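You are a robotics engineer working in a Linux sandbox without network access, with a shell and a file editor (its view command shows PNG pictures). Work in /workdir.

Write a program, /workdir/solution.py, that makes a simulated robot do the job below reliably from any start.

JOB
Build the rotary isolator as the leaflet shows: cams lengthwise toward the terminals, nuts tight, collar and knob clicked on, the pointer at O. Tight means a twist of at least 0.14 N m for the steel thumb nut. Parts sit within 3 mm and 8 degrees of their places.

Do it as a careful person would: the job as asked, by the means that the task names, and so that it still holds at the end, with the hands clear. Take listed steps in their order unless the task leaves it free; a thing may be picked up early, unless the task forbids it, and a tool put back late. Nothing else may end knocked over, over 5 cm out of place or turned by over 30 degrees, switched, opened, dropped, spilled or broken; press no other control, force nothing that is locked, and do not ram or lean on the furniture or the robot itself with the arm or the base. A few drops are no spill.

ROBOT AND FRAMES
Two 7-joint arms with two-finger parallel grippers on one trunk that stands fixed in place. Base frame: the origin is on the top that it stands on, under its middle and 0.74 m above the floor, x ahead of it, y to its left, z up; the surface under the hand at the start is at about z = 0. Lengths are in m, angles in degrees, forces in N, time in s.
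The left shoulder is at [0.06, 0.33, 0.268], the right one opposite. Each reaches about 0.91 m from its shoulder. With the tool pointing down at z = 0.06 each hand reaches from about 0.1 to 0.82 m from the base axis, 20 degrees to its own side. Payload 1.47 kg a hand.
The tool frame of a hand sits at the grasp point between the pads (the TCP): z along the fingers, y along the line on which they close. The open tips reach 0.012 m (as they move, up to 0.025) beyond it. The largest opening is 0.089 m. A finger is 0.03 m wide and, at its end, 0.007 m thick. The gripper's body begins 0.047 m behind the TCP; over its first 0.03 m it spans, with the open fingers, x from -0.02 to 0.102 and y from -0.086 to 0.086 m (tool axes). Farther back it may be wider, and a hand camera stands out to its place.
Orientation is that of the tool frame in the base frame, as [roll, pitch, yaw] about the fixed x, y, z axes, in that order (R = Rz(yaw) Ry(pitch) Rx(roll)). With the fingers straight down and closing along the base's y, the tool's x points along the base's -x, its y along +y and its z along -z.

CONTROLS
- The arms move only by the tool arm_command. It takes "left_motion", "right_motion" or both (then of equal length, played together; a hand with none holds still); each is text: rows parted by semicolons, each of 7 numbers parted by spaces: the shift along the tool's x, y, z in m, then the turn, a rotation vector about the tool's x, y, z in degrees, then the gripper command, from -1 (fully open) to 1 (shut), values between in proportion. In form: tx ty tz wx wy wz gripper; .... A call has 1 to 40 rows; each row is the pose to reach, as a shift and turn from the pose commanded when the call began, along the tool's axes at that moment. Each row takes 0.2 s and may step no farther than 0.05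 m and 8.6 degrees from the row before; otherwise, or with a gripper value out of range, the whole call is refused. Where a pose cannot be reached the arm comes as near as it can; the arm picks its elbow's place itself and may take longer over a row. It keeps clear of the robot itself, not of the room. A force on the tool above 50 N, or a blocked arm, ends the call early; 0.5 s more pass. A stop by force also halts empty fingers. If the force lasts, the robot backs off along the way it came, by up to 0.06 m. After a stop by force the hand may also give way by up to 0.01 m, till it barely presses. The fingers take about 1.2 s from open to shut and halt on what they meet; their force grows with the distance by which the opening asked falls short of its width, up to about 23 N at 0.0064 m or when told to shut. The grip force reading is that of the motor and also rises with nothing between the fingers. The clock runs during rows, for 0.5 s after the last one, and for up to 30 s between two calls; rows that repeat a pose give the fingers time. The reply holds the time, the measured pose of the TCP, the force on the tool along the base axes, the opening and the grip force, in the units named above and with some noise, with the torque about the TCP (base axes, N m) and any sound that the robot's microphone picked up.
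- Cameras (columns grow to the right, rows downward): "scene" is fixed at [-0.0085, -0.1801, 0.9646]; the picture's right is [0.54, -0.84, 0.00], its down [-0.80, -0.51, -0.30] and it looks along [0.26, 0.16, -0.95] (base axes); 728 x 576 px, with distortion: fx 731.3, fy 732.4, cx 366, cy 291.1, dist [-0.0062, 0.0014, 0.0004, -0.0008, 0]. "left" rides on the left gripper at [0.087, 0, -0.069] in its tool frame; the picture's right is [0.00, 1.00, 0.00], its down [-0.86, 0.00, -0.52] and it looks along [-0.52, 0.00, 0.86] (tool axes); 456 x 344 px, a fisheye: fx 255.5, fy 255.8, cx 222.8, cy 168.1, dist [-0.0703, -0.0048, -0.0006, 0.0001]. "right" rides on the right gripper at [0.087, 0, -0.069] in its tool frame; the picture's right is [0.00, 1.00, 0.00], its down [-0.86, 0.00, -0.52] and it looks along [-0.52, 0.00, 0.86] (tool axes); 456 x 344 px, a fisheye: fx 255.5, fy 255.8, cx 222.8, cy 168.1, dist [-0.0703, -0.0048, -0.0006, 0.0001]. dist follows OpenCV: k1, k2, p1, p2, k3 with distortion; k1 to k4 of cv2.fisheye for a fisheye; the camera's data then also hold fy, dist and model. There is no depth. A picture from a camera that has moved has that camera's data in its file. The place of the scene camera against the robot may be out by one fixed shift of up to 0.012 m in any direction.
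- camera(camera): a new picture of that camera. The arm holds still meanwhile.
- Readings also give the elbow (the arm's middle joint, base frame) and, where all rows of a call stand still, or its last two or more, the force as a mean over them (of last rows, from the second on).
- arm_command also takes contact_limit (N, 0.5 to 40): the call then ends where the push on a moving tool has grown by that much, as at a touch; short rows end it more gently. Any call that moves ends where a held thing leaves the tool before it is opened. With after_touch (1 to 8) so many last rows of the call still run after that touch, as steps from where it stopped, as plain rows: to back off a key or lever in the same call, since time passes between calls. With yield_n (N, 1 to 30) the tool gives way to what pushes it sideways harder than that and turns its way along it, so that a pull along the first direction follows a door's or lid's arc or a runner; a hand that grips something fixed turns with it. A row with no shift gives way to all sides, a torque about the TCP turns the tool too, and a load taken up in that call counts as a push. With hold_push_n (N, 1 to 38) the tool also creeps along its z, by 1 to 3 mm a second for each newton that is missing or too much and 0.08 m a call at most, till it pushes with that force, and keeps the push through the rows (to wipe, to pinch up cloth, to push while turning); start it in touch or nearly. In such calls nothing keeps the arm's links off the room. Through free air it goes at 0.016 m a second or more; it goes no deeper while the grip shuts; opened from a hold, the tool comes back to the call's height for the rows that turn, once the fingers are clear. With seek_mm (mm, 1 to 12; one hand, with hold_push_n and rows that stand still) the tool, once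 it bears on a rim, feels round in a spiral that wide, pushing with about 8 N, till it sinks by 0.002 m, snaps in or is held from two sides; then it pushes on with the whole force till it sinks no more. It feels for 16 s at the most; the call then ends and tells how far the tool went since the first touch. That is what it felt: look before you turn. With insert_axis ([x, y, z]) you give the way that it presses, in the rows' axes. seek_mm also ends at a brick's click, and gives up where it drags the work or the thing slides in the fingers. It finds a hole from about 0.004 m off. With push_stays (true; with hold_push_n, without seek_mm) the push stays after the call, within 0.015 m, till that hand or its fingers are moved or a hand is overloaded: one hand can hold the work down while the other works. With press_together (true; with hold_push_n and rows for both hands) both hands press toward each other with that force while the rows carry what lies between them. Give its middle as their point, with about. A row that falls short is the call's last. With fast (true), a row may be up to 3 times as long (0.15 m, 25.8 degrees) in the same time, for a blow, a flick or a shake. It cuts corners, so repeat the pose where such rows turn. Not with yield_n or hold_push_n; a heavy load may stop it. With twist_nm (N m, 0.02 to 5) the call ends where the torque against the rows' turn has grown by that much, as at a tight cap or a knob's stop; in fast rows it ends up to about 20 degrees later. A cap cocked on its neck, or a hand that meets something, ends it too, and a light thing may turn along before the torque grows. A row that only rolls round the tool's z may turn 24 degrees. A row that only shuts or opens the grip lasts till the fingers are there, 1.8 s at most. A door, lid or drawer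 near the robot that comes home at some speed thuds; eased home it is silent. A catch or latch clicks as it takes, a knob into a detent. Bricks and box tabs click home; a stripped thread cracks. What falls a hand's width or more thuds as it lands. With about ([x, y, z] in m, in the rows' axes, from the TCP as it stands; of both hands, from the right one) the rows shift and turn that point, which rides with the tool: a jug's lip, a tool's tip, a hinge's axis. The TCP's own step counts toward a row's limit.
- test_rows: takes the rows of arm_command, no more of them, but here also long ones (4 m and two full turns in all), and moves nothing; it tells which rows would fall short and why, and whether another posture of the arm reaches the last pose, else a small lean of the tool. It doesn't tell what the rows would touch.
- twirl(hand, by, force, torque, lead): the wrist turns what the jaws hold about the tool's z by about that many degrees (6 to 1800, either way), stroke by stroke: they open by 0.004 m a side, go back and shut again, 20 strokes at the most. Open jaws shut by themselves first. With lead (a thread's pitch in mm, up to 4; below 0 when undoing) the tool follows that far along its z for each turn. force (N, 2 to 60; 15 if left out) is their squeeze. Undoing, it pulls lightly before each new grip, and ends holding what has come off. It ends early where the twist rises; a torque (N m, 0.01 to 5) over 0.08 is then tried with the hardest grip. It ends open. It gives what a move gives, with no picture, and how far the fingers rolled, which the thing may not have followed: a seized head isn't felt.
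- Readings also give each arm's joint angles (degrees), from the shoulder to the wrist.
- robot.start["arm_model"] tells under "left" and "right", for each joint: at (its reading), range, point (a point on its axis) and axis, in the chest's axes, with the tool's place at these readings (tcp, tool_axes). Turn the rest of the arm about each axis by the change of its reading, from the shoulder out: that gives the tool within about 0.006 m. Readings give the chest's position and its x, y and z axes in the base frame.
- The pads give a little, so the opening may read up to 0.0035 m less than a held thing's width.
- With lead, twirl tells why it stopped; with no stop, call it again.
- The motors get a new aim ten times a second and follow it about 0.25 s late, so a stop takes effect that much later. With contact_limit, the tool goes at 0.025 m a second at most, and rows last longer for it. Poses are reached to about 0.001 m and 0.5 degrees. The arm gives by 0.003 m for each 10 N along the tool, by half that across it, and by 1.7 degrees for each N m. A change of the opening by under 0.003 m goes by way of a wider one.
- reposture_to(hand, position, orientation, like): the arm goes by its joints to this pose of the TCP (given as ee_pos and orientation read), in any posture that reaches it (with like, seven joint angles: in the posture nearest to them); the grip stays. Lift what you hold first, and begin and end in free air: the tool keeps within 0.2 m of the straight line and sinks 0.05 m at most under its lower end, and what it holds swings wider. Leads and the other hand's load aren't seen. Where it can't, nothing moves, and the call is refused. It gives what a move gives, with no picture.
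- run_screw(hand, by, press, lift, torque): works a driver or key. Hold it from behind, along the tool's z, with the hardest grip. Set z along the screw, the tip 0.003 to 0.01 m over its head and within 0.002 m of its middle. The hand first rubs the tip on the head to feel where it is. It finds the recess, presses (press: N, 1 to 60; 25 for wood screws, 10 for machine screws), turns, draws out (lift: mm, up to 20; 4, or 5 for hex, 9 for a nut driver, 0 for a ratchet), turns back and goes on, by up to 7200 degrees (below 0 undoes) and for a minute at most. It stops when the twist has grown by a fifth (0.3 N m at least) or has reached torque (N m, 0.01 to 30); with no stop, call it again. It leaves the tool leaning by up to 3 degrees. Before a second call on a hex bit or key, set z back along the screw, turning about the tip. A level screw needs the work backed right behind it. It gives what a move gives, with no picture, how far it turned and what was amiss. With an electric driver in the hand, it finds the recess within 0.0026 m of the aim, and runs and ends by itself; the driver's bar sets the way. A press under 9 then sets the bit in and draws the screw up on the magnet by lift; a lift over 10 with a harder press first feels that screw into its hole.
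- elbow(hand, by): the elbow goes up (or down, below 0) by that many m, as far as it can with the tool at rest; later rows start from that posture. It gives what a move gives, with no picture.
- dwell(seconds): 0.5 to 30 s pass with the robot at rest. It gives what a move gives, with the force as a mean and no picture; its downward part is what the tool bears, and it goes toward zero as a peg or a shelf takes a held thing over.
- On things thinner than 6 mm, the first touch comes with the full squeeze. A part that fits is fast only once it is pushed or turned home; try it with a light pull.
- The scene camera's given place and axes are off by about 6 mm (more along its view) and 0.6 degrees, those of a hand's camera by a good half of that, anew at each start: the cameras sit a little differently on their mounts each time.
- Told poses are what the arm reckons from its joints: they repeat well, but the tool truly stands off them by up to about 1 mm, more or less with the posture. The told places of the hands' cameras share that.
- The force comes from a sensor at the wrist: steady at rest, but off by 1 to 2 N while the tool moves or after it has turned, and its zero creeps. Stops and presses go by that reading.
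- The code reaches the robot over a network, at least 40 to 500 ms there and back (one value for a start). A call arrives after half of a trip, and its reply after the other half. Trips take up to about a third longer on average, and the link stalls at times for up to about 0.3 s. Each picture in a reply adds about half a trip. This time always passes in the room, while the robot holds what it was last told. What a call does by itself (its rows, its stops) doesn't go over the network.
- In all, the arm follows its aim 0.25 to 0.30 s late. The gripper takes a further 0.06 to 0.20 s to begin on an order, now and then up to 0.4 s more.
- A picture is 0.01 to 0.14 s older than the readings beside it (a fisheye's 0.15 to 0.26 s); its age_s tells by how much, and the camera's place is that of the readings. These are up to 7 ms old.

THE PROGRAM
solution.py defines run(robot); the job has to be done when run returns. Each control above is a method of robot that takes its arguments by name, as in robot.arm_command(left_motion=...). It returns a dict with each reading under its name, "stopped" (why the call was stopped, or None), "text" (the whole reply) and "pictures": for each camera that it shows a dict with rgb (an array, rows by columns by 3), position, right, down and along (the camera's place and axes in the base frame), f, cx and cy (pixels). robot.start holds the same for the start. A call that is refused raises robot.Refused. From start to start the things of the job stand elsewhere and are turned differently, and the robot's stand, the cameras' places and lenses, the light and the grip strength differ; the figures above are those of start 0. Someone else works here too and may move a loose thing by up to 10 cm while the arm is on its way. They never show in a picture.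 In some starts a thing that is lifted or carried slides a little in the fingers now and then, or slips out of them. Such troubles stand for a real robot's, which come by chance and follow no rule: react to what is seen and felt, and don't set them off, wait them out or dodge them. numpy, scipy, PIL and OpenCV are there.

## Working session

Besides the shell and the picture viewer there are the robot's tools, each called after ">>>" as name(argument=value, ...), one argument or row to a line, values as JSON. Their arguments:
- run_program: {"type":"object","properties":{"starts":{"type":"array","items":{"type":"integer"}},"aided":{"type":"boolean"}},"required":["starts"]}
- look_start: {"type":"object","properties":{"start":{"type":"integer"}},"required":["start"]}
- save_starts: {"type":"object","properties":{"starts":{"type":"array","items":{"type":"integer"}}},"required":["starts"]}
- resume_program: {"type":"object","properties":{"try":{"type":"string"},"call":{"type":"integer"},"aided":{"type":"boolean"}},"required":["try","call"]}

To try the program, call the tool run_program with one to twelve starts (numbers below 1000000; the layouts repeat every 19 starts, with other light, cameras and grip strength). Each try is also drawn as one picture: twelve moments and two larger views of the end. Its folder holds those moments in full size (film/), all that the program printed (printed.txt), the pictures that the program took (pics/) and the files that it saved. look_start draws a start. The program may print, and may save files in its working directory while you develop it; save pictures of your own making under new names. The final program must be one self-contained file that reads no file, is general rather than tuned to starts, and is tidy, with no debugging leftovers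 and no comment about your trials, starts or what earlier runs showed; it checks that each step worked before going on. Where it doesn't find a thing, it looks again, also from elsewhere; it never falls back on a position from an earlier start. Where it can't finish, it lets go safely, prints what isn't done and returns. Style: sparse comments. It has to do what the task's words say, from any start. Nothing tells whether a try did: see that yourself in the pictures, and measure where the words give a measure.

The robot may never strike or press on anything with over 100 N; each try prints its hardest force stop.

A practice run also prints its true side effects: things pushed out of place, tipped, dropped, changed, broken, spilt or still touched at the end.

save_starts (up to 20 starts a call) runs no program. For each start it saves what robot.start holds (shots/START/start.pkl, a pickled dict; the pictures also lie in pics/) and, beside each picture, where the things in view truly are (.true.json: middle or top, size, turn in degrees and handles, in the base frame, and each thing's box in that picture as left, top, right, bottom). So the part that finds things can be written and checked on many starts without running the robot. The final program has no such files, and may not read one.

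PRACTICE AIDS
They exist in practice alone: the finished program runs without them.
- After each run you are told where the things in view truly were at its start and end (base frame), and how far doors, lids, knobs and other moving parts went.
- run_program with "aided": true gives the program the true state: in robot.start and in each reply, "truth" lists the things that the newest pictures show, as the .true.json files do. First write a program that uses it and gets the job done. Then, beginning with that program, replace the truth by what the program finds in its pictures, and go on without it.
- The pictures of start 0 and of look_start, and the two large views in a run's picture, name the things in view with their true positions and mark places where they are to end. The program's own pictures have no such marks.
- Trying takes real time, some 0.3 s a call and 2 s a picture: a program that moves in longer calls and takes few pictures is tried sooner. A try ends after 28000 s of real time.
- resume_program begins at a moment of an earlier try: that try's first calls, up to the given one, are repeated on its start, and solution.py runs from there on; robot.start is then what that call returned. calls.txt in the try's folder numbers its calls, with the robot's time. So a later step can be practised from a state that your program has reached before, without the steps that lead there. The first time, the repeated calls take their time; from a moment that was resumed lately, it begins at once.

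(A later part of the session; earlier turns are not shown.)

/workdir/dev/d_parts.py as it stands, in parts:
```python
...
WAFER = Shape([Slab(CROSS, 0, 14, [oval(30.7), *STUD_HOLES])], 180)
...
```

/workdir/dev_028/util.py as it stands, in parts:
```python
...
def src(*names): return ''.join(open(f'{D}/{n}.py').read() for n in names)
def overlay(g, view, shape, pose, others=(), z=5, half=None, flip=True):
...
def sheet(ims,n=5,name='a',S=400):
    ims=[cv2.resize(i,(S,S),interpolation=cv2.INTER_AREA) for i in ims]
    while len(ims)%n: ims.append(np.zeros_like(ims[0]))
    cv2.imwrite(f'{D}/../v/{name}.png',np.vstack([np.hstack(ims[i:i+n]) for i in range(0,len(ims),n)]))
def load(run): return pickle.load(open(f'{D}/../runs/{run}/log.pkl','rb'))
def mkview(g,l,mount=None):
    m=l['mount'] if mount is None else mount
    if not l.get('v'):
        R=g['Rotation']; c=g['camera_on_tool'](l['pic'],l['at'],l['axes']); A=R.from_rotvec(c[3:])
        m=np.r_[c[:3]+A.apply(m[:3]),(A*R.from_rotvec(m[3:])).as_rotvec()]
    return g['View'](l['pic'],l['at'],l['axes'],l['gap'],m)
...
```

```bash
cd /workdir/runs; awk '/step 3 /,0' 030_start30/out.txt | cut -c1-260 | head -120
```

```text
[131 199] ======== step 3 cam
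[132 199] plan cam left (0, 0, 90, 18.5) lean 0 [278.6 -14.5  30.1] [214.9   0. ] room 5 
[141 209] fit memorise d [ 0.3  0.  -0.1] [0.2 0.  0.2] score 0.74 expected [280.2 -16.1   0. ] [123.   0.   0.]truth [280. -16.] z[0.0, 0.014] yaw 124.0 tilt 0
[141 209] take cam [280.2 -16.1  -0. ] [123.   0.   0.] gap 0.0183 offset [ 0.2 -0.  30.4] truth [280. -16.] z[0.0, 0.014] yaw 124.0 tilt 0
[144 216] fit watch d [-0.  -0.2 -0.4] [ 0.5  1.  -0.2] score 0.68 expected [324.8 120.1 114.8] [-90.5   0.    0.1]truth [325. 120.] z[0.115, 0.129] yaw -90.0 tilt 0
[144 216] watch True slide 0.0 z 114.6 truth [325. 120.] z[0.115, 0.129] yaw -90.0 tilt 0
[146 224] release cam [325.6 119.6  34.1] [-90.1  -0.1  -0.1] F [ 0.4 -0.3 -0.2]
[149 227] fit is_seated d [0.7 0.  0. ] [1. 0. 0.] score 0.68 expected [325.1 119.8  34. ] [269.7   0.    0. ]truth [325. 120.] z[0.034, 0.048] yaw -90.0 tilt 0
[149 227] ======== step 4 black wafer
[150 227] plan black wafer left (-10, 0, 0, 54) lean 12 [125.4 199.8  26.7] [287.1  12. ] room 35 FETCH
[159 239] fit memorise d [-0.   0.3 -0.6] [-0.4 -0.2  0.4] score 0.56 expected [120.9 214.3   0. ] [107.4   0.    0. ]truth [121. 215.] z[0.0, 0.014] yaw -73.0 tilt 0
[159 239] take black wafer [120.9 214.3   0. ] [-252.6    0.     0. ] gap 0.0539 offset [-9.2 -0.1 28.9] truth [121. 215.] z[0.0, 0.014] yaw -73.0 tilt 0
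[161 241] SET ON MAT [303.8 435.9  27.2] [23.5 12. ] wrist 0
[163 249] release black wafer [290.8 430.8  -0.1] [-156.6   -0.1    0. ] F [-0.2  0.  -0.3]
[166 252] plan black wafer left (0, 0, 0, 54) lean 0 [290.8 430.8  27.1] [23.4  0. ] room 51 
[175 261] fit memorise d [-0.3 -0.2 -0.7] [0.2 0.  0.3] score 0.63 expected [290.  430.1   0. ] [-156.9    0.     0. ]truth [290. 430.] z[0.0, 0.014] yaw 23.0 tilt 0
[175 261] take black wafer [290.  430.1   0. ] [-156.9    0.     0. ] gap 0.0539 offset [-0.1 -0.  26.6] truth [290. 430.] z[0.0, 0.014] yaw 23.0 tilt 0
[178 267] fit watch d [-0.   0.2 -0. ] [ 0.1  0.1 -0.3] score 0.55 expected [324.5 119.9 116.5] [89.8  0.3  0.3]truth [325. 120.] z[0.118, 0.132] yaw -90.0 tilt 0
[178 267] watch True slide 0.0 z 117.6 truth [325. 120.] z[0.118, 0.132] yaw -90.0 tilt 0
[180 274] release black wafer [325.3 119.6  34.4] [89.7  0.1  0.1] F [-0.4 -0.1 -0.6]
[183 277] fit is_seated d [ 0.3  1.3 -3.7] [0.1 0.  0. ] score 0.77 expected [325.1 119.8  34. ] [449.7   0.    0. ]truth [325. 120.] z[0.034, 0.048] yaw -90.0 tilt 0
[185 281] fit is_seated d [-0.6  0.2 -3.3] [-0.2  0.   0. ] score 0.76 expected [325.1 119.8  34. ] [449.7   0.    0. ]truth [325. 120.] z[0.034, 0.048] yaw -90.0 tilt 0
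[187 285] fit is_seated d [ 0.4  1.4 -3.7] [0.2 0.  0. ] score 0.75 expected [325.1 119.8  34. ] [449.7   0.    0. ]truth [325. 120.] z[0.034, 0.048] yaw -90.0 tilt 0
[187 285] PRINT Trying again: the black wafer is not seen in its place.
[212 320] INSPECT black wafer [325.1 119.8  34. ] spread 45 -> [325.6 118.6  41.8] tilt 4 match 0.06 score 0.06 mat 0 views 3 z [166, 166, 166] truth d [-0.6  1.4 -0.8] tilt 0
[226 349] INSPECT black wafer [324.7 119.7   0. ] spread 75 -> [324.6 120.5  42.1] tilt 11 match 0.07 score 0.07 mat 0 views 3 z [165, 166, 166] truth d [ 0.4 -0.5 -1.1] tilt 0
[226 349] SEARCH left (0.36, 0.06, 0.22, 180, 10)
[239 383] INSPECT black wafer [ 536.5 -108.4   10. ] spread 39 -> [519.5 -96.5  40.1] tilt 80 match 0.78 score 0.37 mat 1 views 2 z [235, 235] truth d [-194.5  216.5    0.9] tilt 0
[247 399] INSPECT black wafer [519.5 -96.5  40.1] spread 10 -> [525.3 -95.9  34.9] tilt 83 match 0.43 score -0.03 mat 1 views 2 z [235, 235] truth d [-200.3  215.9    6.1] tilt 0
[247 399] SEARCH left (0.22, 0.16, 0.22, 0, 0)
[252 411] SEARCH left (0.44, 0.14, 0.2, 180, 5)
[262 422] INSPECT black wafer [604.6 365.8  10. ] spread 39 -> None truth d [-279.6 -245.8   31. ] tilt 0
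[262 422] SEARCH left (0.22, 0.06, 0.22, -160, 10)
[265 426] SEARCH left (0.33, 0.25, 0.24, -90, 5)
[268 430] SEARCH left (0.19, 0.1, 0.21, -125, 10)
[271 433] SEARCH left (0.21, 0.0, 0.24, -90, 5)
[274 435] SEARCH left (0.13, 0.1, 0.2, -30, 5)
[277 439] SEARCH left (0.42, 0.3, 0.22, -160, 10)
[280 444] SEARCH left (0.3, 0.38, 0.22, 0, 0)
[283 450] SEARCH right (0.21, 0.0, 0.24, -90, 5)
[287 457] SEARCH right (0.36, 0.06, 0.22, 180, 10)
[290 461] SEARCH right (0.22, 0.06, 0.22, -160, 10)
[293 464] SEARCH left (0.4, 0.44, 0.2, -120, 5)
[297 470] SEARCH left (0.24, 0.46, 0.2, -60, 5)
[300 474] SEARCH right (0.19, 0.1, 0.21, -125, 10)
[304 479] SEARCH right (0.44, 0.14, 0.2, 180, 5)
[307 482] SEARCH right (0.13, 0.1, 0.2, -30, 5)
[310 488] SEARCH right (0.22, 0.16, 0.22, 0, 0)
[325 511] INSPECT black wafer [ 195.9 -511.2   10. ] spread 39 -> [ 203.5 -483.3   32.4] tilt 81 match 0.41 score -0.02 mat 1 views 3 z [146, 156, 156] truth d [121.5 603.3   8.6] tilt 0
[339 540] INSPECT black wafer [ 203.5 -483.3   32.4] spread 10 -> [ 203.6 -496.4   30.9] tilt 79 match 0.30 score -0.16 mat 1 views 3 z [136, 146, 156] truth d [121.4 616.4  10.1] tilt 0
[339 540] SEARCH right (0.33, 0.25, 0.24, -90, 5)
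[340 540] SEARCH right (0.42, 0.3, 0.22, -160, 10)
[341 540] SEARCH right (0.3, 0.38, 0.22, 0, 0)
[344 551] SEARCH right (0.4, 0.44, 0.2, -120, 5)
[347 556] SEARCH right (0.24, 0.46, 0.2, -60, 5)
[364 581] INSPECT black wafer [ 378.2 -592.8   10. ] spread 39 -> [ 366.6 -619.3   28.7] tilt 79 match 0.22 score -0.27 mat 1 views 3 z [115, 116, 116] truth d [-41.6 739.3  12.3] tilt 0
[378 610] INSPECT black wafer [ 366.6 -619.3   28.7] spread 10 -> [ 367.8 -629.1   33.9] tilt 73 match 0.19 score -0.30 mat 1 views 3 z [115, 115, 126] truth d [-42.8 749.1   7.1] tilt 0
[392 637] INSPECT black wafer [423.4 -97.6   0. ] spread 21 -> [445.5 -82.3  48.3] tilt 90 match -0.24 score -0.24 mat 0 views 3 z [125, 135, 155] truth d [-120.5  202.3   -7.3] tilt 0
[403 659] INSPECT black wafer [ 516.  -165.4    0. ] spread 32 -> [ 518.5 -171.7   60.1] tilt 77 match -0.18 score -0.18 mat 0 views 3 z [236, 236, 236] truth d [-193.5  291.7  -19.1] tilt 0
[417 688] INSPECT black wafer [340.9 -12.1   0. ] spread 47 -> [337.5  -6.3  57. ] tilt 69 match -0.15 score -0.15 mat 0 views 3 z [115, 115, 115] truth d [-12.5 126.3 -16. ] tilt 0
[433 725] INSPECT black wafer [329.2 295.4   0. ] spread 57 -> [329.4 294.   14.1] tilt 3 match -0.12 score -0.12 mat 0 views 3 z [116, 116, 116] truth d [  -4.4 -174.    26.9] tilt 0
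[447 757] INSPECT black wafer [200.1 -13.9   0. ] spread 21 -> [213.   -2.9  58.1] tilt 84 match -0.23 score -0.23 mat 0 views 3 z [136, 135, 156] truth d [112.  122.9 -17.1] tilt 0
[460 782] INSPECT black wafer [190.1  70.7   0. ] spread 57 -> [181.6  49.3  55. ] tilt 75 match -0.17 score -0.17 mat 0 views 3 z [136, 115, 235] truth d [143.4  70.7 -14. ] tilt 0
[475 817] INSPECT black wafer [ 313.1 -198.7    0. ] spread 21 -> [ 324.2 -225.9   45.1] tilt 66 match -0.04 score -0.05 mat 0 views 3 z [116, 116, 116] truth d [  0.8 345.9  -4.1] tilt 0
[487 841] INSPECT black wafer [141.3 -17.2   0. ] spread 24 -> [150.1 -16.5  56.7] tilt 78 match -0.23 score -0.23 mat 0 views 3 z [236, 236, 115] truth d [174.9 136.5 -15.7] tilt 0
[503 871] INSPECT black wafer [414.7   4.7   0. ] spread 35 -> [417.1  22.   66.5] tilt 83 match -0.15 score -0.16 mat 0 views 3 z [116, 116, 226] truth d [-92.1  98.  -25.5] tilt 0
[519 904] INSPECT black wafer [324.7 119.7   0. ] spread 87 -> [324.1  63.6  35.5] tilt 83 match 0.08 score 0.08 mat 0 views 3 z [166, 166, 157] truth d [ 0.9 56.4  5.5] tilt 0
[522 926] STRAY PLAN right cost 28.0 [508.1 -91.6  58.6] [-13.8 -45. ] wrist -42 w 14 o 39 WAFER
[524 933] arm_c {'contact_limit': 5.0} at [506.7 -89.3 116.2]  F [0.4, -0.1, 0.0] gap 0.0397 J7 124.4 Tz 0.0 | stopped in row 6 (right hand): TOUCH; line | 
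[526 937] SEIZE False gap 0.0397 None J [-16.9  10.5  48.2 107.8  -8.4  65.6  47.9]
[540 952] INSPECT black wafer [ 582. -111.   10.] spread 39 -> [ 580.5 -104.6   45.6] tilt 84 match 0.29 score -0.19 mat 1 views 3 z [235, 236, 236] truth d [-255.5  224.6   -4.6] tilt 0
[559 987] INSPECT black wafer [557.5 -92.1  10. ] spread 39 -> [550.2 -64.5  36.3] tilt 68 match 0.39 score -0.09 mat 1 views 3 z [235, 236, 236] truth d [-225.2  184.5    4.7] tilt 0
[570 1008] INSPECT black wafer [550.2 -64.5  36.3] spread 10 -> [547.9 -59.8  32.6] tilt 68 match 0.42 score 0.01 mat 1 views 3 z [236, 235, 235] truth d [-222.9  179.8    8.4] tilt 0
[575 1008] INSPECT black wafer [696.5 -57.3  10. ] spread 39 -> None truth d [-371.5  177.3   31. ] tilt 0
[585 1008] INSPECT black wafer [763.6 -37.5  10. ] spread 39 -> None truth d [-438.6  157.5   31. ] tilt 0
[597 1031] INSPECT black wafer [525.3 -95.9  34.9] spread 45 -> [ 577.2 -106.7   41.3] tilt 83 match 0.44 score 0.03 mat 1 views 3 z [215, 236, 235] truth d [-252.2  226.7   -0.3] tilt 0
[608 1055] INSPECT black wafer [ 577.2 -106.7   41.3] spread 10 -> [ 577.6 -108.2   38.2] tilt 81 match 0.46 score 0.07 mat 1 views 3 z [236, 235, 236] truth d [-252.6  228.2    2.8] tilt 0
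[624 1085] INSPECT black wafer [324.7 119.7   0. ] spread 75 -> [324.1  65.4  48.4] tilt 83 match 0.11 score 0.11 mat 0 views 3 z [166, 165, 166] truth d [ 0.9 54.6 -7.4] tilt 0
[624 1085] SEARCH right (0.44, 0.14, 0.2, 180, 5)
[629 1110] SEARCH right (0.36, 0.06, 0.22, 180, 10)
[632 1112] SEARCH right (0.42, 0.3, 0.22, -160, 10)
[646 1131] INSPECT black wafer [538.4 -94.2  10. ] spread 39 -> [547.6 -64.9  36.8] tilt 71 match 0.47 score 0.01 mat 1 views 3 z [235, 235, 235] truth d [-222.6  184.9    4.2] tilt 0
[657 1154] INSPECT black wafer [547.6 -64.9  36.8] spread 10 -> [546.2 -64.3  27.4] tilt 68 match 0.43 score 0.04 mat 1 views 3 z [236, 236, 235] truth d [-221.2  184.3   13.6] tilt 0
[657 1154] SEARCH right (0.33, 0.25, 0.24, -90, 5)
[672 1187] INSPECT black wafer [ 192.9 -512.5   10. ] spread 39 -> [ 204.3 -498.4   36.3] tilt 81 match 0.45 score -0.03 mat 1 views 3 z [145, 156, 156] truth d [120.7 618.4   4.7] tilt 0
[672 1187] SEARCH right (0.22, 0.06, 0.22, -160, 10)
[673 1187] SEARCH right (0.22, 0.16, 0.22, 0, 0)
[676 1202] SEARCH left (0.36, 0.06, 0.22, 180, 10)
[681 1210] SEARCH right (0.21, 0.0, 0.24, -90, 5)
[685 1219] SEARCH right (0.19, 0.1, 0.21, -125, 10)
[688 1221] SEARCH left (0.44, 0.14, 0.2, 180, 5)
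[695 1229] INSPECT black wafer [600.5 338.   10. ] spread 39 -> None truth d [-275.5 -218.    31. ] tilt 0
[695 1229] SEARCH right (0.3, 0.38, 0.22, 0, 0)
[699 1237] SEARCH right (0.4, 0.44, 0.2, -120, 5)
[702 1242] SEARCH right (0.13, 0.1, 0.2, -30, 5)
[705 1246] SEARCH left (0.21, 0.0, 0.24, -90, 5)
[710 1254] SEARCH left (0.22, 0.06, 0.22, -160, 10)
[713 1258] SEARCH right (0.24, 0.46, 0.2, -60, 5)
[731 1285] INSPECT black wafer [ 378.3 -592.    10. ] spread 39 -> [ 365.5 -601.2   35. ] tilt 80 match 0.21 score -0.30 mat 1 views 3 z [116, 115, 116] truth d [-40.5 721.2   6. ] tilt 0
[731 1285] SEARCH left (0.19, 0.1, 0.21, -125, 10)
[736 1304] SEARCH left (0.33, 0.25, 0.24, -90, 5)
[739 1307] SEARCH left (0.22, 0.16, 0.22, 0, 0)
[742 1311] SEARCH left (0.42, 0.3, 0.22, -160, 10)
[745 1317] SEARCH left (0.13, 0.1, 0.2, -30, 5)
[748 1322] SEARCH left (0.3, 0.38, 0.22, 0, 0)
[751 1326] SEARCH left (0.4, 0.44, 0.2, -120, 5)
[754 1330] SEARCH left (0.24, 0.46, 0.2, -60, 5)
[773 1357] INSPECT black wafer [424.2 -99.    0. ] spread 21 -> [435.8 -92.9  60.8] tilt 86 match -0.25 score -0.25 mat 0 views 3 z [116, 115, 116] truth d [-110.8  212.9  -19.8] tilt 0
[787 1383] INSPECT black wafer [ 517.5 -165.1    0. ] spread 32 -> [ 514.9 -162.4   15.4] tilt 4 match -0.02 score -0.02 mat 0 views 3 z [115, 116, 126] truth d [-189.9  282.4   25.6] tilt 0
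[801 1411] INSPECT black wafer [340.7 -11.9   0. ] spread 47 -> [355.9 -13.5  44.2] tilt 66 match -0.15 score -0.15 mat 0 views 3 z [116, 115, 115] truth d [-30.9 133.5  -3.2] tilt 0
[813 1438] INSPECT black wafer [142.2 -18.    0. ] spread 24 -> [154.1 -14.4  57.3] tilt 78 match -0.24 score -0.24 mat 0 views 3 z [236, 236, 116] truth d [170.9 134.4 -16.3] tilt 0
[827 1464] INSPECT black wafer [199.1 -12.    0. ] spread 21 -> [208.3 -14.   54.2] tilt 81 match -0.25 score -0.25 mat 0 views 3 z [136, 116, 116] truth d [116.7 134.  -13.2] tilt 0
[842 1493] INSPECT black wafer [187.6  70.4   0. ] spread 57 -> [190.7  71.2  19.9] tilt 2 match -0.12 score -0.12 mat 0 views 3 z [136, 116, 235] truth d [134.3  48.8  21.1] tilt 0
[858 1528] INSPECT black wafer [ 311.6 -197.4    0. ] spread 21 -> [ 316.6 -226.1   44.4] tilt 66 match -0.02 score -0.03 mat 0 views 3 z [116, 116, 116] truth d [  8.4 346.1  -3.4] tilt 0
[873 1558] INSPECT black wafer [330.  294.3   0. ] spread 57 -> [328.6 296.5  13.5] tilt 2 match -0.07 score -0.07 mat 0 views 3 z [116, 116, 115] truth d [  -3.6 -176.5   27.5] tilt 0
[887 1590] INSPECT black wafer [414.7   4.7   0. ] spread 35 -> [385.5 -23.8  51.9] tilt 64 match -0.15 score -0.15 mat 0 views 3 z [116, 116, 115] truth d [-60.5 143.8 -10.9] tilt 0
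[903 1627] INSPECT black wafer [324.7 119.7   0. ] spread 87 -> [321.8  64.   35.9] tilt 83 match 0.09 score 0.09 mat 0 views 3 z [166, 166, 157] truth d [ 3.2 56.   5.1] tilt 0
[906 1651] STRAY PLAN right cost 20.7 [ 569.  -121.2   47.8] [ 56.6 -45. ] wrist 34 w 54 o 89 WAFER
[911 1667] PRINT Trying again: the black wafer shifted in the fingers.
[912 1670] arm_c {} at [ 570.4 -121.2  170.9] part z 145.7 F [0.4, 0.1, 0.5] gap 0.0 J7 -29.6 Tz -0.03 | stopped in row 10 (right hand): the held thing left the tool; the commanded pose is now the measured one | 
```

```bash
cd /workdir/runs; awk '/step 0 /,/step 2 /' 030_start35/out.txt | cut -c1-260 | head -60; echo ......; awk '/step 11 /,0' 030_start35/out.txt | cut -c1-260 | head -50
```

```text
[59 84] ======== step 0 spindle
[60 84] plan spindle right (0, 0, 0, 8) lean 0 [413.4   4.4  74.9] [0.3 0. ] room 40 
[69 109] fit memorise d [-0.1 -0.   0.1] [ 0.   0.  -0.5] score 0.23 expected [414.5   5.4   4. ] [0.7 0.  0. ]truth [415.   6.] z[0.004, 0.088] yaw -90.0 tilt 0
[69 109] take spindle [414.5   5.4   4. ] [0.7 0.  0. ] gap 0.0079 offset [ 0.9 -0.3 70.3] truth [415.   6.] z[0.004, 0.088] yaw -90.0 tilt 0
[71 113] arm_c {} at [324.4 120.1 181.9] part z 111.6 F [-0.2, 0.4, -0.1] gap 0.0 J7 60.5 Tz 0.0 | stopped in row 6 (right hand): the held thing left the tool; the commanded pose is now the measured one | heard: thud
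[71 113] HALTED ('the right hand was stopped on its way',)
[76 117] AFTER DROP truth [346. 100.] z[0.02, 0.028] yaw 63.0 tilt 90
[76 117] fit is_seated d [ 0.   0.4 -0.1] [0. 0. 0.] score 0.35 expected [324.7 119.6   8. ] [360.4   0.    0. ]truth [346. 100.] z[0.02, 0.028] yaw 63.0 tilt 90
[78 122] AFTER DROP truth [346. 100.] z[0.02, 0.028] yaw 63.0 tilt 90
[78 122] fit is_seated d [-0.3  0.1 -1.2] [-0.  0.  0.] score 0.14 expected [324.7 119.6   8. ] [360.4   0.    0. ]truth [346. 100.] z[0.02, 0.028] yaw 63.0 tilt 90
[80 126] fit is_seated d [ 0.2  0.2 -0.5] [-0.  0.  0.] score 0.11 expected [324.7 119.6   8. ] [360.4   0.    0. ]truth [346. 100.] z[0.02, 0.028] yaw 63.0 tilt 90
[80 126] PRINT Trying again: the spindle is not seen in its place.
[99 154] INSPECT spindle [379.2  83.7  10. ] spread 36 -> [347.5  99.6  23.5] tilt 5 match 0.41 score 0.41 mat 0 views 3 z [148, 148, 148] truth d [-1.5  0.4  0.5] tilt 90
[113 183] INSPECT spindle [347.5  99.6  23.5] spread 10 -> [346.4  98.6  25.6] tilt 16 match 0.48 score 0.48 mat 0 views 3 z [147, 147, 147] truth d [-0.4  1.4 -1.6] tilt 90
[114 183] STRAY PLAN left cost 10.2 [374.6  85.6  44.4] [335.2   0. ] wrist 13 w 8 o 29 LYING_SPINDLE
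[118 201] SEIZE True gap 0.0079 upright lean 0 J [-49.6 -22.6  87.4 140.3  32.5  45.7 -11.4]
[120 202] SET ON MAT [335.9 358.2  27.4] [5.8 0.1] wrist 0
[122 210] arm_c {'contact_limit': 3.0} at [336.  357.6  26.3] part z 4.4 F [0.1, -0.2, -0.2] gap 0.0079 J7 -21.0 Tz 0.0 | stopped in row 14 (left hand): TOUCH; line | 
[122 210] release spindle [305.  354.5   4.5] [5.8 0.2 0.1] F [ 0.1 -0.2 -0.2]
[141 235] INSPECT spindle [308.2 355.   10. ] spread 36 -> [304.4 354.6   3.5] tilt 1 match 1.06 score 1.06 mat 1 views 3 z [108, 107, 108] truth d [0.6 0.4 0.5] tilt 90
[142 235] STRAY PLAN left cost -6.2 [332.8 357.4  30.4] [ 5.7 25. ] wrist -0 w 8 o 28 SPINDLE
[146 254] SEIZE True gap 0.0079 upright lean -65 J [-32.9  -5.7  27.2 144.3   2.4  65.7  -2.4]
[148 261] watch True slide 0.0 z 112.0 truth [325. 121.] z[0.112, 0.197] yaw 90.0 tilt 180
[150 265] release spindle [325.9 119.9   8.1] [-0.4 -0.2 -0.2] F [ 0.   0.1 -0.3]
[154 271] fit is_seated d [-0.   0.   0.9] [0.1 0.  0. ] score 0.55 expected [325.2 120.    8. ] [359.8   0.    0. ]truth [325. 120.] z[0.008, 0.092] yaw 90.0 tilt 180
[154 271] ======== step 1 cam
[157 277] plan cam right (0, 0, 90, 18.5) lean 0 [180.  -26.2  30.1] [424.9   0. ] room 20 
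[166 288] fit memorise d [ 0.1 -0.3  0.2] [-0.7 -0.1 -0.2] score 0.68 expected [181.2 -26.    0. ] [154.8   0.    0. ]truth [181. -26.] z[0.0, 0.014] yaw -25.0 tilt 0
[166 288] take cam [181.2 -26.    0. ] [154.8   0.    0. ] gap 0.0184 offset [-0.3  0.1 29.7] truth [181. -26.] z[0.0, 0.014] yaw -25.0 tilt 0
[169 293] fit watch d [-0.1 -0.1 -0.6] [ 0.5 -1.5  0.6] score 0.73 expected [325.  119.8 114.7] [89.6 -0.1 -0.2]truth [325. 120.] z[0.115, 0.128] yaw -90.0 tilt 0
[169 293] watch True slide 0.0 z 114.5 truth [325. 120.] z[0.115, 0.128] yaw -90.0 tilt 0
[171 302] release cam [324.7 119.3  26.2] [90.4  0.1  0.2] F [-0.1 -0.2 -0.2]
[174 305] fit is_seated d [-0.1 -0.2 -0.4] [0.8 0.  0. ] score 0.69 expected [324.7 119.6  20. ] [450.4   0.    0. ]truth [325. 120.] z[0.02, 0.034] yaw -90.0 tilt 0
[174 305] ======== step 2 brown wafer
......
[508 899] ======== step 11 collar
[511 903] plan collar right (0, 0, 0, 56) lean 0 [425.1 -78.7  24.7] [460.6   0. ] room 33 
[520 915] fit memorise d [0.4 0.3 0.7] [-0.5 -0.1  0. ] score 0.78 expected [424.4 -78.6  -0. ] [-79.1   0.    0. ]truth [425. -78.] z[0.0, 0.021] yaw -79.0 tilt 0
[520 915] take collar [424.4 -78.6  -0. ] [-79.1   0.    0. ] gap 0.0559 offset [ 0.1 -0.1 24.6] truth [425. -78.] z[0.0, 0.021] yaw -79.0 tilt 0
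[523 919] fit watch d [ 0.1 -0.  -0. ] [-0.7  0.1  0.1] score 0.67 expected [324.4 119.6 121. ] [-90.   -0.2   0.2]truth [324. 119.] z[0.12, 0.142] yaw -90.0 tilt 0
[523 919] watch True slide 0.0 z 120.2 truth [324. 119.] z[0.12, 0.142] yaw -90.0 tilt 0
[527 927] arm_c {'contact_limit': 6.0} at [324.7 119.6  94.2] part z 69.6 F [0.1, -0.1, -0.5] gap 0.0559 J7 -17.1 Tz 0.0 | stopped in row 3 (right hand): TOUCH; line | heard: snap
[527 927] release collar [324.7 119.5  69.6] [-89.5  -0.   -0.2] F [ 0.1 -0.1 -0.5]
[530 930] fit is_seated d [0.4 0.  0.3] [0.1 0.  0. ] score 0.73 expected [324.7 119.6  70. ] [270.4   0.    0. ]truth [325. 120.] z[0.07, 0.091] yaw -90.0 tilt 0
[530 930] ======== step 12 knob
[531 930] plan knob right (0, -2, 90, 13) lean 0 [ 465.  -222.5   40. ] [355.   0.] room 34 
[540 940] fit memorise d [-0.2 -0.4 -0.2] [0.8 0.1 0.9] score 0.56 expected [ 462.3 -223.1    0. ] [82.6  0.   0. ]truth [ 463. -223.] z[0.0, 0.031] yaw 83.0 tilt 0
[540 940] take knob [ 462.3 -223.1   -0. ] [-277.4    0.     0. ] gap 0.0127 offset [-2.1 -0.  40. ] truth [ 463. -223.] z[0.0, 0.031] yaw 83.0 tilt 0
[543 948] fit watch d [-0.  -0.1  0.2] [ 0.   0.2 -0.6] score 0.73 expected [325.5 120.3 111.2] [-89.2  -0.1   0.9]truth [325. 120.] z[0.112, 0.143] yaw -90.0 tilt 0
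[543 948] watch True slide 0.0 z 112.2 truth [325. 120.] z[0.112, 0.143] yaw -90.0 tilt 0
[546 954] arm_c {'contact_limit': 6.0} at [323.2 120.1 121.3] part z 81.3 F [-0.1, -0.1, 1.0] gap 0.0127 J7 -106.9 Tz 0.0 | stopped in row 6 (right hand): TOUCH; line | 
[547 957] arm_c {'contact_limit': 14.0} at [323.2 120.2 121.3] part z 81.3 F [-0.2, -0.4, 0.7] gap 0.0127 J7 -107.1 Tz 0.0 | stopped in row 10 (right hand): TOUCH; line | 
[548 960] arm_c {'contact_limit': 20.0} at [323.2 120.4 121.2] part z 81.2 F [-0.1, 0.3, 1.5] gap 0.0127 J7 -107.0 Tz 0.0 | stopped in row 13 (right hand): TOUCH; line | 
[548 960] PRINT Trying again: the knob did not click on.
[550 961] SET ON MAT [214.5  51.3  40. ] [112.8  -0. ] wrist 45
[552 968] arm_c {'contact_limit': 3.0} at [215.2  51.6  40.3] part z 0.3 F [-0.3, -0.2, 0.0] gap 0.0127 J7 -31.9 Tz 0.0 | stopped in row 14 (right hand): TOUCH; line | 
[552 968] release knob [216.1  49.6   0.3] [-157.1    0.1    0. ] F [-0.3 -0.2  0. ]
[557 977] plan knob left (0, -2, 90, 13) lean 0 [215.3  51.4  40. ] [-67.1   0. ] room 30 
[566 987] fit memorise d [-0.1  0.2 -0.3] [ 0.2 -0.4  0.3] score 0.69 expected [215.7  50.5  -0. ] [-156.9    0.     0. ]truth [216.  50.] z[0.0, 0.031] yaw -157.0 tilt 0
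[566 987] take knob [215.7  50.5  -0. ] [-156.9    0.     0. ] gap 0.0132 offset [ 2.   0.1 40.3] truth [216.  50.] z[0.0, 0.031] yaw -157.0 tilt 0
[569 992] fit watch d [-0. -0. -0.] [-0.2  0.4  0.7] score 0.55 expected [324.8 120.2 111.5] [-89.8  -0.5   0.2]truth [325. 120.] z[0.112, 0.143] yaw -90.0 tilt 0
[569 992] watch True slide 0.0 z 111.5 truth [325. 120.] z[0.112, 0.143] yaw -90.0 tilt 0
[572 997] arm_c {'contact_limit': 6.0} at [323.7 119.7 121.5] part z 81.2 F [-0.3, 0.2, 0.7] gap 0.0127 J7 7.8 Tz 0.0 | stopped in row 5 (left hand): TOUCH; line | 
[573 999] arm_c {'contact_limit': 14.0} at [324.2 119.7 121.1] part z 80.8 F [-0.3, -0.2, 1.3] gap 0.0127 J7 7.8 Tz -0.01 | stopped in row 8 (left hand): TOUCH; line | 
[574 1002] arm_c {'contact_limit': 20.0} at [323.6 119.8 121.4] part z 81.1 F [0.2, -0.1, 2.0] gap 0.0127 J7 8.0 Tz 0.0 | stopped in row 10 (left hand): TOUCH; line | 
[574 1002] PRINT Trying again: the knob did not click on.
[576 1003] SET ON MAT [214.4 115.9  40.3] [-54.2   0.3] wrist -0
[578 1010] arm_c {'contact_limit': 3.0} at [214.5 115.6  40.1] part z -0.2 F [0.3, 0.0, 0.6] gap 0.0127 J7 -32.2 Tz 0.01 | stopped in row 14 (left hand): TOUCH; line | 
[578 1010] release knob [215.7 114.4  -0.2] [-144.2   -0.2    0.3] F [0.3 0.  0.6]
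[581 1013] plan knob left (0, -2, 90, 13) lean 0 [214.5 116.   40. ] [-54.2   0. ] room 12 
[590 1021] fit memorise d [-0.2 -0.1 -0.5] [-1.  -0.4 -0.4] score 0.71 expected [215.1 114.3  -0. ] [-144.3    0.     0. ]truth [215. 114.] z[0.0, 0.031] yaw -144.0 tilt 0
[590 1021] take knob [215.1 114.3  -0. ] [-144.3    0.     0. ] gap 0.0132 offset [ 2.1  0.1 39.6] truth [215. 114.] z[0.0, 0.031] yaw -144.0 tilt 0
[593 1026] fit watch d [ 0.  0. -0.] [-0.1  0.7  0.6] score 0.43 expected [325.4 120.3 112.1] [-91.   -0.3  -0.6]truth [326. 121.] z[0.112, 0.143] yaw -90.0 tilt 0
[593 1026] watch True slide 0.0 z 112.4 truth [326. 121.] z[0.112, 0.143] yaw -90.0 tilt 0
[597 1032] arm_c {'contact_limit': 6.0} at [323.7 119.4 120.8] part z 81.2 F [-0.1, 0.4, 0.7] gap 0.0127 J7 8.3 Tz 0.01 | stopped in row 5 (left hand): TOUCH; line | 
[598 1035] arm_c {'contact_limit': 14.0} at [324.  119.1 120.8] part z 81.2 F [0.0, 0.0, 1.4] gap 0.0127 J7 8.4 Tz -0.01 | stopped in row 8 (left hand): TOUCH; line | 
[599 1037] arm_c {'contact_limit': 20.0} at [324.  119.2 120.8] part z 81.2 F [-0.3, 0.4, 2.0] gap 0.0127 J7 8.6 Tz 0.01 | stopped in row 10 (left hand): TOUCH; line | 
[599 1037] PRINT Trying again: the knob did not click on.
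[601 1039] SET ON MAT [214.2 116.3  39.7] [-54.2  -0.2] wrist -0
[603 1046] arm_c {'contact_limit': 3.0} at [214.1 116.   39.7] part z 0.1 F [-0.1, -0.2, 0.2] gap 0.0127 J7 -32.6 Tz 0.01 | stopped in row 14 (left hand): TOUCH; line | 
[603 1046] release knob [215.4 114.1   0.1] [-144.4   -0.    -0.1] F [-0.1 -0.2  0.2]
[606 1048] plan knob left (0, -2, 90, 13) lean 0 [214.2 115.8  40. ] [-54.4   0. ] room 12 
[615 1057] fit memorise d [-0.3 -0.1 -0.3] [-0.9 -0.4 -0.6] score 0.67 expected [215.2 114.1   0. ] [-144.1    0.     0. ]truth [215. 114.] z[0.0, 0.031] yaw -144.0 tilt 0
[615 1057] take knob [215.2 114.1   0. ] [-144.1    0.     0. ] gap 0.0132 offset [ 2.2 -0.1 39.5] truth [215. 114.] z[0.0, 0.031] yaw -144.0 tilt 0
[618 1061] fit watch d [ 0.1 -0.1 -0. ] [-1.   1.7 -0.8] score 0.49 expected [325.5 119.5 112.1] [-91.2  -0.4  -0.3]truth [326. 120.] z[0.112, 0.143] yaw -90.0 tilt 0
```

```bash
cd /workdir/runs; awk '/^\[906 /,0' 030_start30/out.txt | cut -c1-300 | head -70; cd ../dev; cat > t28.py <<'EOF'
from util import *
import sys
g={}; exec(src('a_head','b_shapes','c_view','d_parts','d_find'),g); globals().update(g)
L=[l for l in load('030_start30') if l['tag']=='is_seated' and l['step']==4]
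ims=[]
for l in L[:3]:
    v=mkview(g,l); seat=np.array([.3251,.1198,.034,449.7,0,0])
    ims.append(overlay(g,v,WAFER,seat)); 
    ims.append(overlay(g,v,WAFER,seat-[0,0,.0037,0,0,0]))
sheet(ims,2,S=500)
EOF
python3 t28.py
```

```text
[906 1651] STRAY PLAN right cost 20.7 [ 569.  -121.2   47.8] [ 56.6 -45. ] wrist 34 w 54 o 89 WAFER
[911 1667] PRINT Trying again: the black wafer shifted in the fingers.
[912 1670] arm_c {} at [ 570.4 -121.2  170.9] part z 145.7 F [0.4, 0.1, 0.5] gap 0.0 J7 -29.6 Tz -0.03 | stopped in row 10 (right hand): the held thing left the tool; the commanded pose is now the measured one | 
[912 1670] HALTED ('the right hand was stopped on its way',)
[916 1674] PRINT Trying again: the black wafer slipped out of the fingers.
[919 1677] AFTER DROP truth [325. 120.] z[0.034, 0.048] yaw -90.0 tilt 0
[929 1690] INSPECT black wafer [ 609.6 -103.9   10. ] spread 39 -> [ 625.1 -114.2   32.7] tilt 76 match 0.42 score -0.11 mat 1 views 3 z [235, 236, 236] truth d [-300.1  234.2    8.3] tilt 0
[931 1700] arm_c {} at [ 655.  -162.7  230.8]  F [0.2, -0.5, -0.3] gap 0.0887 J7 47.2 Tz -0.01 | stopped in row 4 (right hand): the force on the tool passed its limit at 66 N (the readings are from after the stop); the commanded pose is now the measured one | stops so far: 1, the hardest at 66 N
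[931 1700] HALTED ('the right hand was stopped on its way',)
[931 1700] PRINT Trying again: the right hand was stopped on its way.
[933 1703] arm_c {} at [ 549.9 -126.2  232.6]  F [0.6, 0.3, 0.8] gap 0.0887 J7 1.0 Tz -0.04 | - | stops so far: 1, the hardest at 66 N
[936 1705] arm_c {} at [ 586.9 -114.3  236.1]  F [0.5, 0.3, 0.7] gap 0.0887 J7 1.9 Tz -0.03 | - | stops so far: 1, the hardest at 66 N
[939 1709] arm_c {} at [ 628.2 -123.8  235.6]  F [0.5, -0.1, 0.4] gap 0.0887 J7 -105.4 Tz 0.01 | - | stops so far: 1, the hardest at 66 N
[944 1716] arm_c {} at [ 639.4 -132.7  236. ]  F [-0.6, 0.1, 0.8] gap 0.0883 J7 61.7 Tz -0.01 | - | stops so far: 1, the hardest at 66 N
[945 1716] INSPECT black wafer [ 611. -105.   10.] spread 39 -> [574.  -69.8  35.6] tilt 71 match 0.40 score 0.00 mat 1 views 3 z [236, 235, 236] truth d [-249.   189.8    5.4] tilt 0
[947 1728] arm_c {} at [551.6 -81.2 235.7]  F [0.4, 0.2, 0.6] gap 0.0887 J7 2.0 Tz -0.04 | - | stops so far: 1, the hardest at 66 N
[950 1733] arm_c {} at [592.5 -87.  236.4]  F [0.5, 0.0, -0.1] gap 0.0887 J7 -106.6 Tz 0.01 | - | stops so far: 1, the hardest at 66 N
[955 1739] arm_c {} at [605.5 -94.9 236.5]  F [0.5, -0.2, 0.7] gap 0.0887 J7 61.9 Tz -0.03 | - | stops so far: 1, the hardest at 66 N
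[956 1739] INSPECT black wafer [574.  -69.8  35.6] spread 10 -> [575.5 -75.2  35.5] tilt 69 match 0.41 score -0.02 mat 1 views 3 z [235, 236, 236] truth d [-250.5  195.2    5.5] tilt 0
[958 1747] arm_c {} at [ 647.8 -152.2  229.7]  F [0.3, 0.2, 0.0] gap 0.0887 J7 37.0 Tz -0.03 | stopped in row 4 (right hand): the force on the tool passed its limit at 65 N (the readings are from after the stop); the commanded pose is now the measured one | stops so far: 2, the hardest at 66 N
[958 1747] HALTED ('the right hand was stopped on its way',)
[958 1747] PRINT Trying again: the right hand was stopped on its way.
[960 1749] arm_c {} at [ 550.6 -124.5  232.4]  F [0.4, -0.1, 0.4] gap 0.0887 J7 1.0 Tz -0.03 | - | stops so far: 2, the hardest at 66 N
[963 1752] arm_c {} at [ 587.3 -115.9  236.1]  F [0.4, 0.4, 0.8] gap 0.0887 J7 1.3 Tz -0.04 | - | stops so far: 2, the hardest at 66 N
[966 1756] arm_c {} at [ 627.8 -125.   235.8]  F [0.5, -0.1, 0.1] gap 0.0887 J7 -106.3 Tz 0.0 | - | stops so far: 2, the hardest at 66 N
[971 1762] arm_c {} at [ 639.4 -134.8  236.1]  F [-0.8, -0.3, 1.0] gap 0.0883 J7 60.5 Tz -0.02 | - | stops so far: 2, the hardest at 66 N
[972 1762] INSPECT black wafer [ 610.9 -106.5   10. ] spread 39 -> [ 630.2 -113.7   31. ] tilt 76 match 0.44 score -0.11 mat 1 views 3 z [236, 235, 236] truth d [-305.2  233.7   10. ] tilt 0
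[974 1774] arm_c {} at [ 606.8 -121.7  235.9]  F [0.5, -0.1, 0.5] gap 0.0887 J7 1.0 Tz -0.03 | - | stops so far: 2, the hardest at 66 N
[977 1779] arm_c {} at [ 647.1 -132.8  236.1]  F [0.5, -0.4, 0.4] gap 0.0887 J7 -106.4 Tz 0.01 | - | stops so far: 2, the hardest at 66 N
[982 1785] arm_c {} at [ 658.1 -142.6  236.1]  F [0.3, 0.1, 0.7] gap 0.0887 J7 60.1 Tz -0.02 | - | stops so far: 2, the hardest at 66 N
[983 1785] INSPECT black wafer [ 630.2 -113.7   31. ] spread 10 -> [636.6 -91.8  34.6] tilt 85 match 0.21 score -0.40 mat 1 views 3 z [235, 236, 236] truth d [-311.6  211.8    6.4] tilt 0
[985 1793] arm_c {} at [ 660.3 -156.1  230. ]  F [0.1, 1.0, -0.3] gap 0.0887 J7 51.4 Tz -0.04 | stopped in row 3 (right hand): the force on the tool passed its limit at 60 N (the readings are from after the stop); the commanded pose is now the measured one | stops so far: 3, the hardest at 66 N
[985 1793] HALTED ('the right hand was stopped on its way',)
[985 1793] PRINT Trying again: the right hand was stopped on its way.
[987 1796] arm_c {} at [ 551.1 -126.5  232.9]  F [0.3, 0.1, 0.7] gap 0.0887 J7 -0.1 Tz -0.03 | - | stops so far: 3, the hardest at 66 N
[990 1798] arm_c {} at [560.6 -93.3 235.9]  F [0.3, 0.0, 0.6] gap 0.0887 J7 0.3 Tz -0.04 | - | stops so far: 3, the hardest at 66 N
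[993 1802] arm_c {} at [600.4 -99.6 236.3]  F [0.3, -0.5, -0.1] gap 0.0887 J7 -107.9 Tz 0.01 | - | stops so far: 3, the hardest at 66 N
[998 1808] arm_c {} at [ 612.9 -107.5  235.9]  F [0.6, -0.1, 0.5] gap 0.0887 J7 60.4 Tz -0.03 | - | stops so far: 3, the hardest at 66 N
[999 1808] INSPECT black wafer [582.7 -81.6  10. ] spread 39 -> [605.9 -93.5  35.4] tilt 82 match 0.41 score 0.03 mat 1 views 3 z [235, 236, 235] truth d [-280.9  213.5    5.6] tilt 0
[1001 1820] arm_c {} at [ 582.8 -103.1  236.1]  F [0.0, 0.3, 0.7] gap 0.0887 J7 0.8 Tz -0.03 | - | stops so far: 3, the hardest at 66 N
[1004 1825] arm_c {} at [ 623.5 -112.1  235.3]  F [0.3, 0.0, 0.3] gap 0.0887 J7 -108.5 Tz 0.0 | - | stops so far: 3, the hardest at 66 N
[1009 1831] arm_c {} at [ 635.2 -120.8  236.4]  F [0.2, -0.2, 1.1] gap 0.0887 J7 59.4 Tz -0.04 | - | stops so far: 3, the hardest at 66 N
[1010 1831] INSPECT black wafer [605.9 -93.5  35.4] spread 10 -> [602.7 -92.2  38.5] tilt 82 match 0.46 score 0.09 mat 1 views 3 z [236, 235, 236] truth d [-277.7  212.2    2.5] tilt 0
[1012 1838] arm_c {} at [ 653.5 -156.3  231.3]  F [0.2, 0.8, -0.9] gap 0.0887 J7 43.5 Tz -0.03 | stopped in row 4 (right hand): the force on the tool passed its limit at 65 N (the readings are from after the stop); the commanded pose is now the measured one | stops so far: 4, the hardest at 66 N
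[1012 1838] HALTED ('the right hand was stopped on its way',)
[1012 1838] PRINT Trying again: the right hand was stopped on its way.
[1014 1841] arm_c {} at [ 550.7 -126.3  232.1]  F [0.4, 0.2, 0.7] gap 0.0887 J7 -0.9 Tz -0.02 | - | stops so far: 4, the hardest at 66 N
[1017 1844] arm_c {} at [560.1 -92.5 235.6]  F [0.3, 0.1, 0.8] gap 0.0887 J7 -0.2 Tz -0.03 | - | stops so far: 4, the hardest at 66 N
[1020 1848] arm_c {} at [601.  -99.3 236. ]  F [0.3, -0.1, 0.4] gap 0.0887 J7 -108.7 Tz 0.01 | - | stops so far: 4, the hardest at 66 N
[1025 1854] arm_c {} at [ 613.4 -107.1  236.6]  F [0.4, 0.3, 0.7] gap 0.0887 J7 58.8 Tz -0.03 | - | stops so far: 4, the hardest at 66 N
[1026 1854] INSPECT black wafer [583.2 -81.3  10. ] spread 39 -> [605.6 -93.4  35.8] tilt 82 match 0.41 score 0.03 mat 1 views 3 z [235, 236, 236] truth d [-280.6  213.4    5.2] tilt 0
[1028 1866] arm_c {} at [ 582.7 -103.6  236.3]  F [0.3, 0.1, 0.8] gap 0.0887 J7 -0.9 Tz -0.03 | - | stops so far: 4, the hardest at 66 N
[1031 1870] arm_c {} at [ 622.5 -111.6  235.9]  F [0.5, -0.2, 0.7] gap 0.0887 J7 -109.0 Tz 0.0 | - | stops so far: 4, the hardest at 66 N
[1036 1876] arm_c {} at [ 635.1 -120.6  235.6]  F [0.5, -0.3, 0.9] gap 0.0887 J7 57.8 Tz -0.02 | - | stops so far: 4, the hardest at 66 N
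[1037 1876] INSPECT black wafer [605.6 -93.4  35.8] spread 10 -> [615.7 -95.7  34.1] tilt 83 match 0.49 score 0.08 mat 1 views 3 z [236, 235, 235] truth d [-290.7  215.7    6.9] tilt 0
[1039 1884] arm_c {} at [ 653.6 -158.1  227.9]  F [-0.3, -0.4, -0.4] gap 0.0887 J7 41.1 Tz -0.03 | stopped in row 4 (right hand): the force on the tool passed its limit at 78 N (the readings are from after the stop); the commanded pose is now the measured one | stops so far: 5, the hardest at 78 N
[1039 1884] HALTED ('the right hand was stopped on its way',)
[1039 1884] PRINT Trying again: the right hand was stopped on its way.
[1041 1886] arm_c {} at [ 550.4 -125.1  233.5]  F [0.1, 0.2, 0.7] gap 0.0887 J7 -1.4 Tz -0.03 | - | stops so far: 5, the hardest at 78 N
[1044 1888] arm_c {} at [559.3 -92.3 236.8]  F [-0.1, -0.1, 0.9] gap 0.0887 J7 -1.1 Tz -0.03 | - | stops so far: 5, the hardest at 78 N
[1047 1893] arm_c {} at [600.4 -99.  235.5]  F [0.2, -0.3, 0.4] gap 0.0887 J7 -110.0 Tz 0.02 | - | stops so far: 5, the hardest at 78 N
[1052 1899] arm_c {} at [ 612.4 -107.   236.2]  F [0.3, 0.0, 0.8] gap 0.0887 J7 57.9 Tz -0.03 | - | stops so far: 5, the hardest at 78 N
[1053 1899] INSPECT black wafer [582.5 -81.6  10. ] spread 39 -> [611.7 -94.8  36.4] tilt 82 match 0.40 score -0.03 mat 1 views 3 z [236, 235, 236] truth d [-286.7  214.8    4.6] tilt 0
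[1055 1911] arm_c {} at [ 588.7 -104.6  236.2]  F [0.0, -0.2, 0.6] gap 0.0887 J7 -1.5 Tz -0.03 | - | stops so far: 5, the hardest at 78 N
[1058 1916] arm_c {} at [ 629.1 -113.5  235.8]  F [-0.1, -0.1, 0.3] gap 0.0887 J7 -110.4 Tz 0.01 | - | stops so far: 5, the hardest at 78 N
[1062 1922] arm_c {} at [ 640.8 -121.8  236.2]  F [0.5, 0.0, 0.7] gap 0.0887 J7 56.5 Tz -0.03 | - | stops so far: 5, the hardest at 78 N
[1063 1922] INSPECT black wafer [611.7 -94.8  36.4] spread 10 -> [617.5 -95.7  35.9] tilt 82 match 0.48 score 0.05 mat 1 views 3 z [236, 235, 236] truth d [-292.5  215.7    5.1] tilt 0
[1065 1930] arm_c {} at [ 654.5 -154.9  228. ]  F [0.2, -1.1, -1.2] gap 0.0887 J7 42.8 Tz -0.01 | stopped in row 3 (right hand): the force on the tool passed its limit at 75 N (the readings are from after the stop); the commanded pose is now the measured one | stops so far: 6, the hardest at 78 N
[1065 1930] HALTED ('the right hand was stopped on its way',)
[1065 1930] PRINT Trying again: the right hand was stopped on its way.
```

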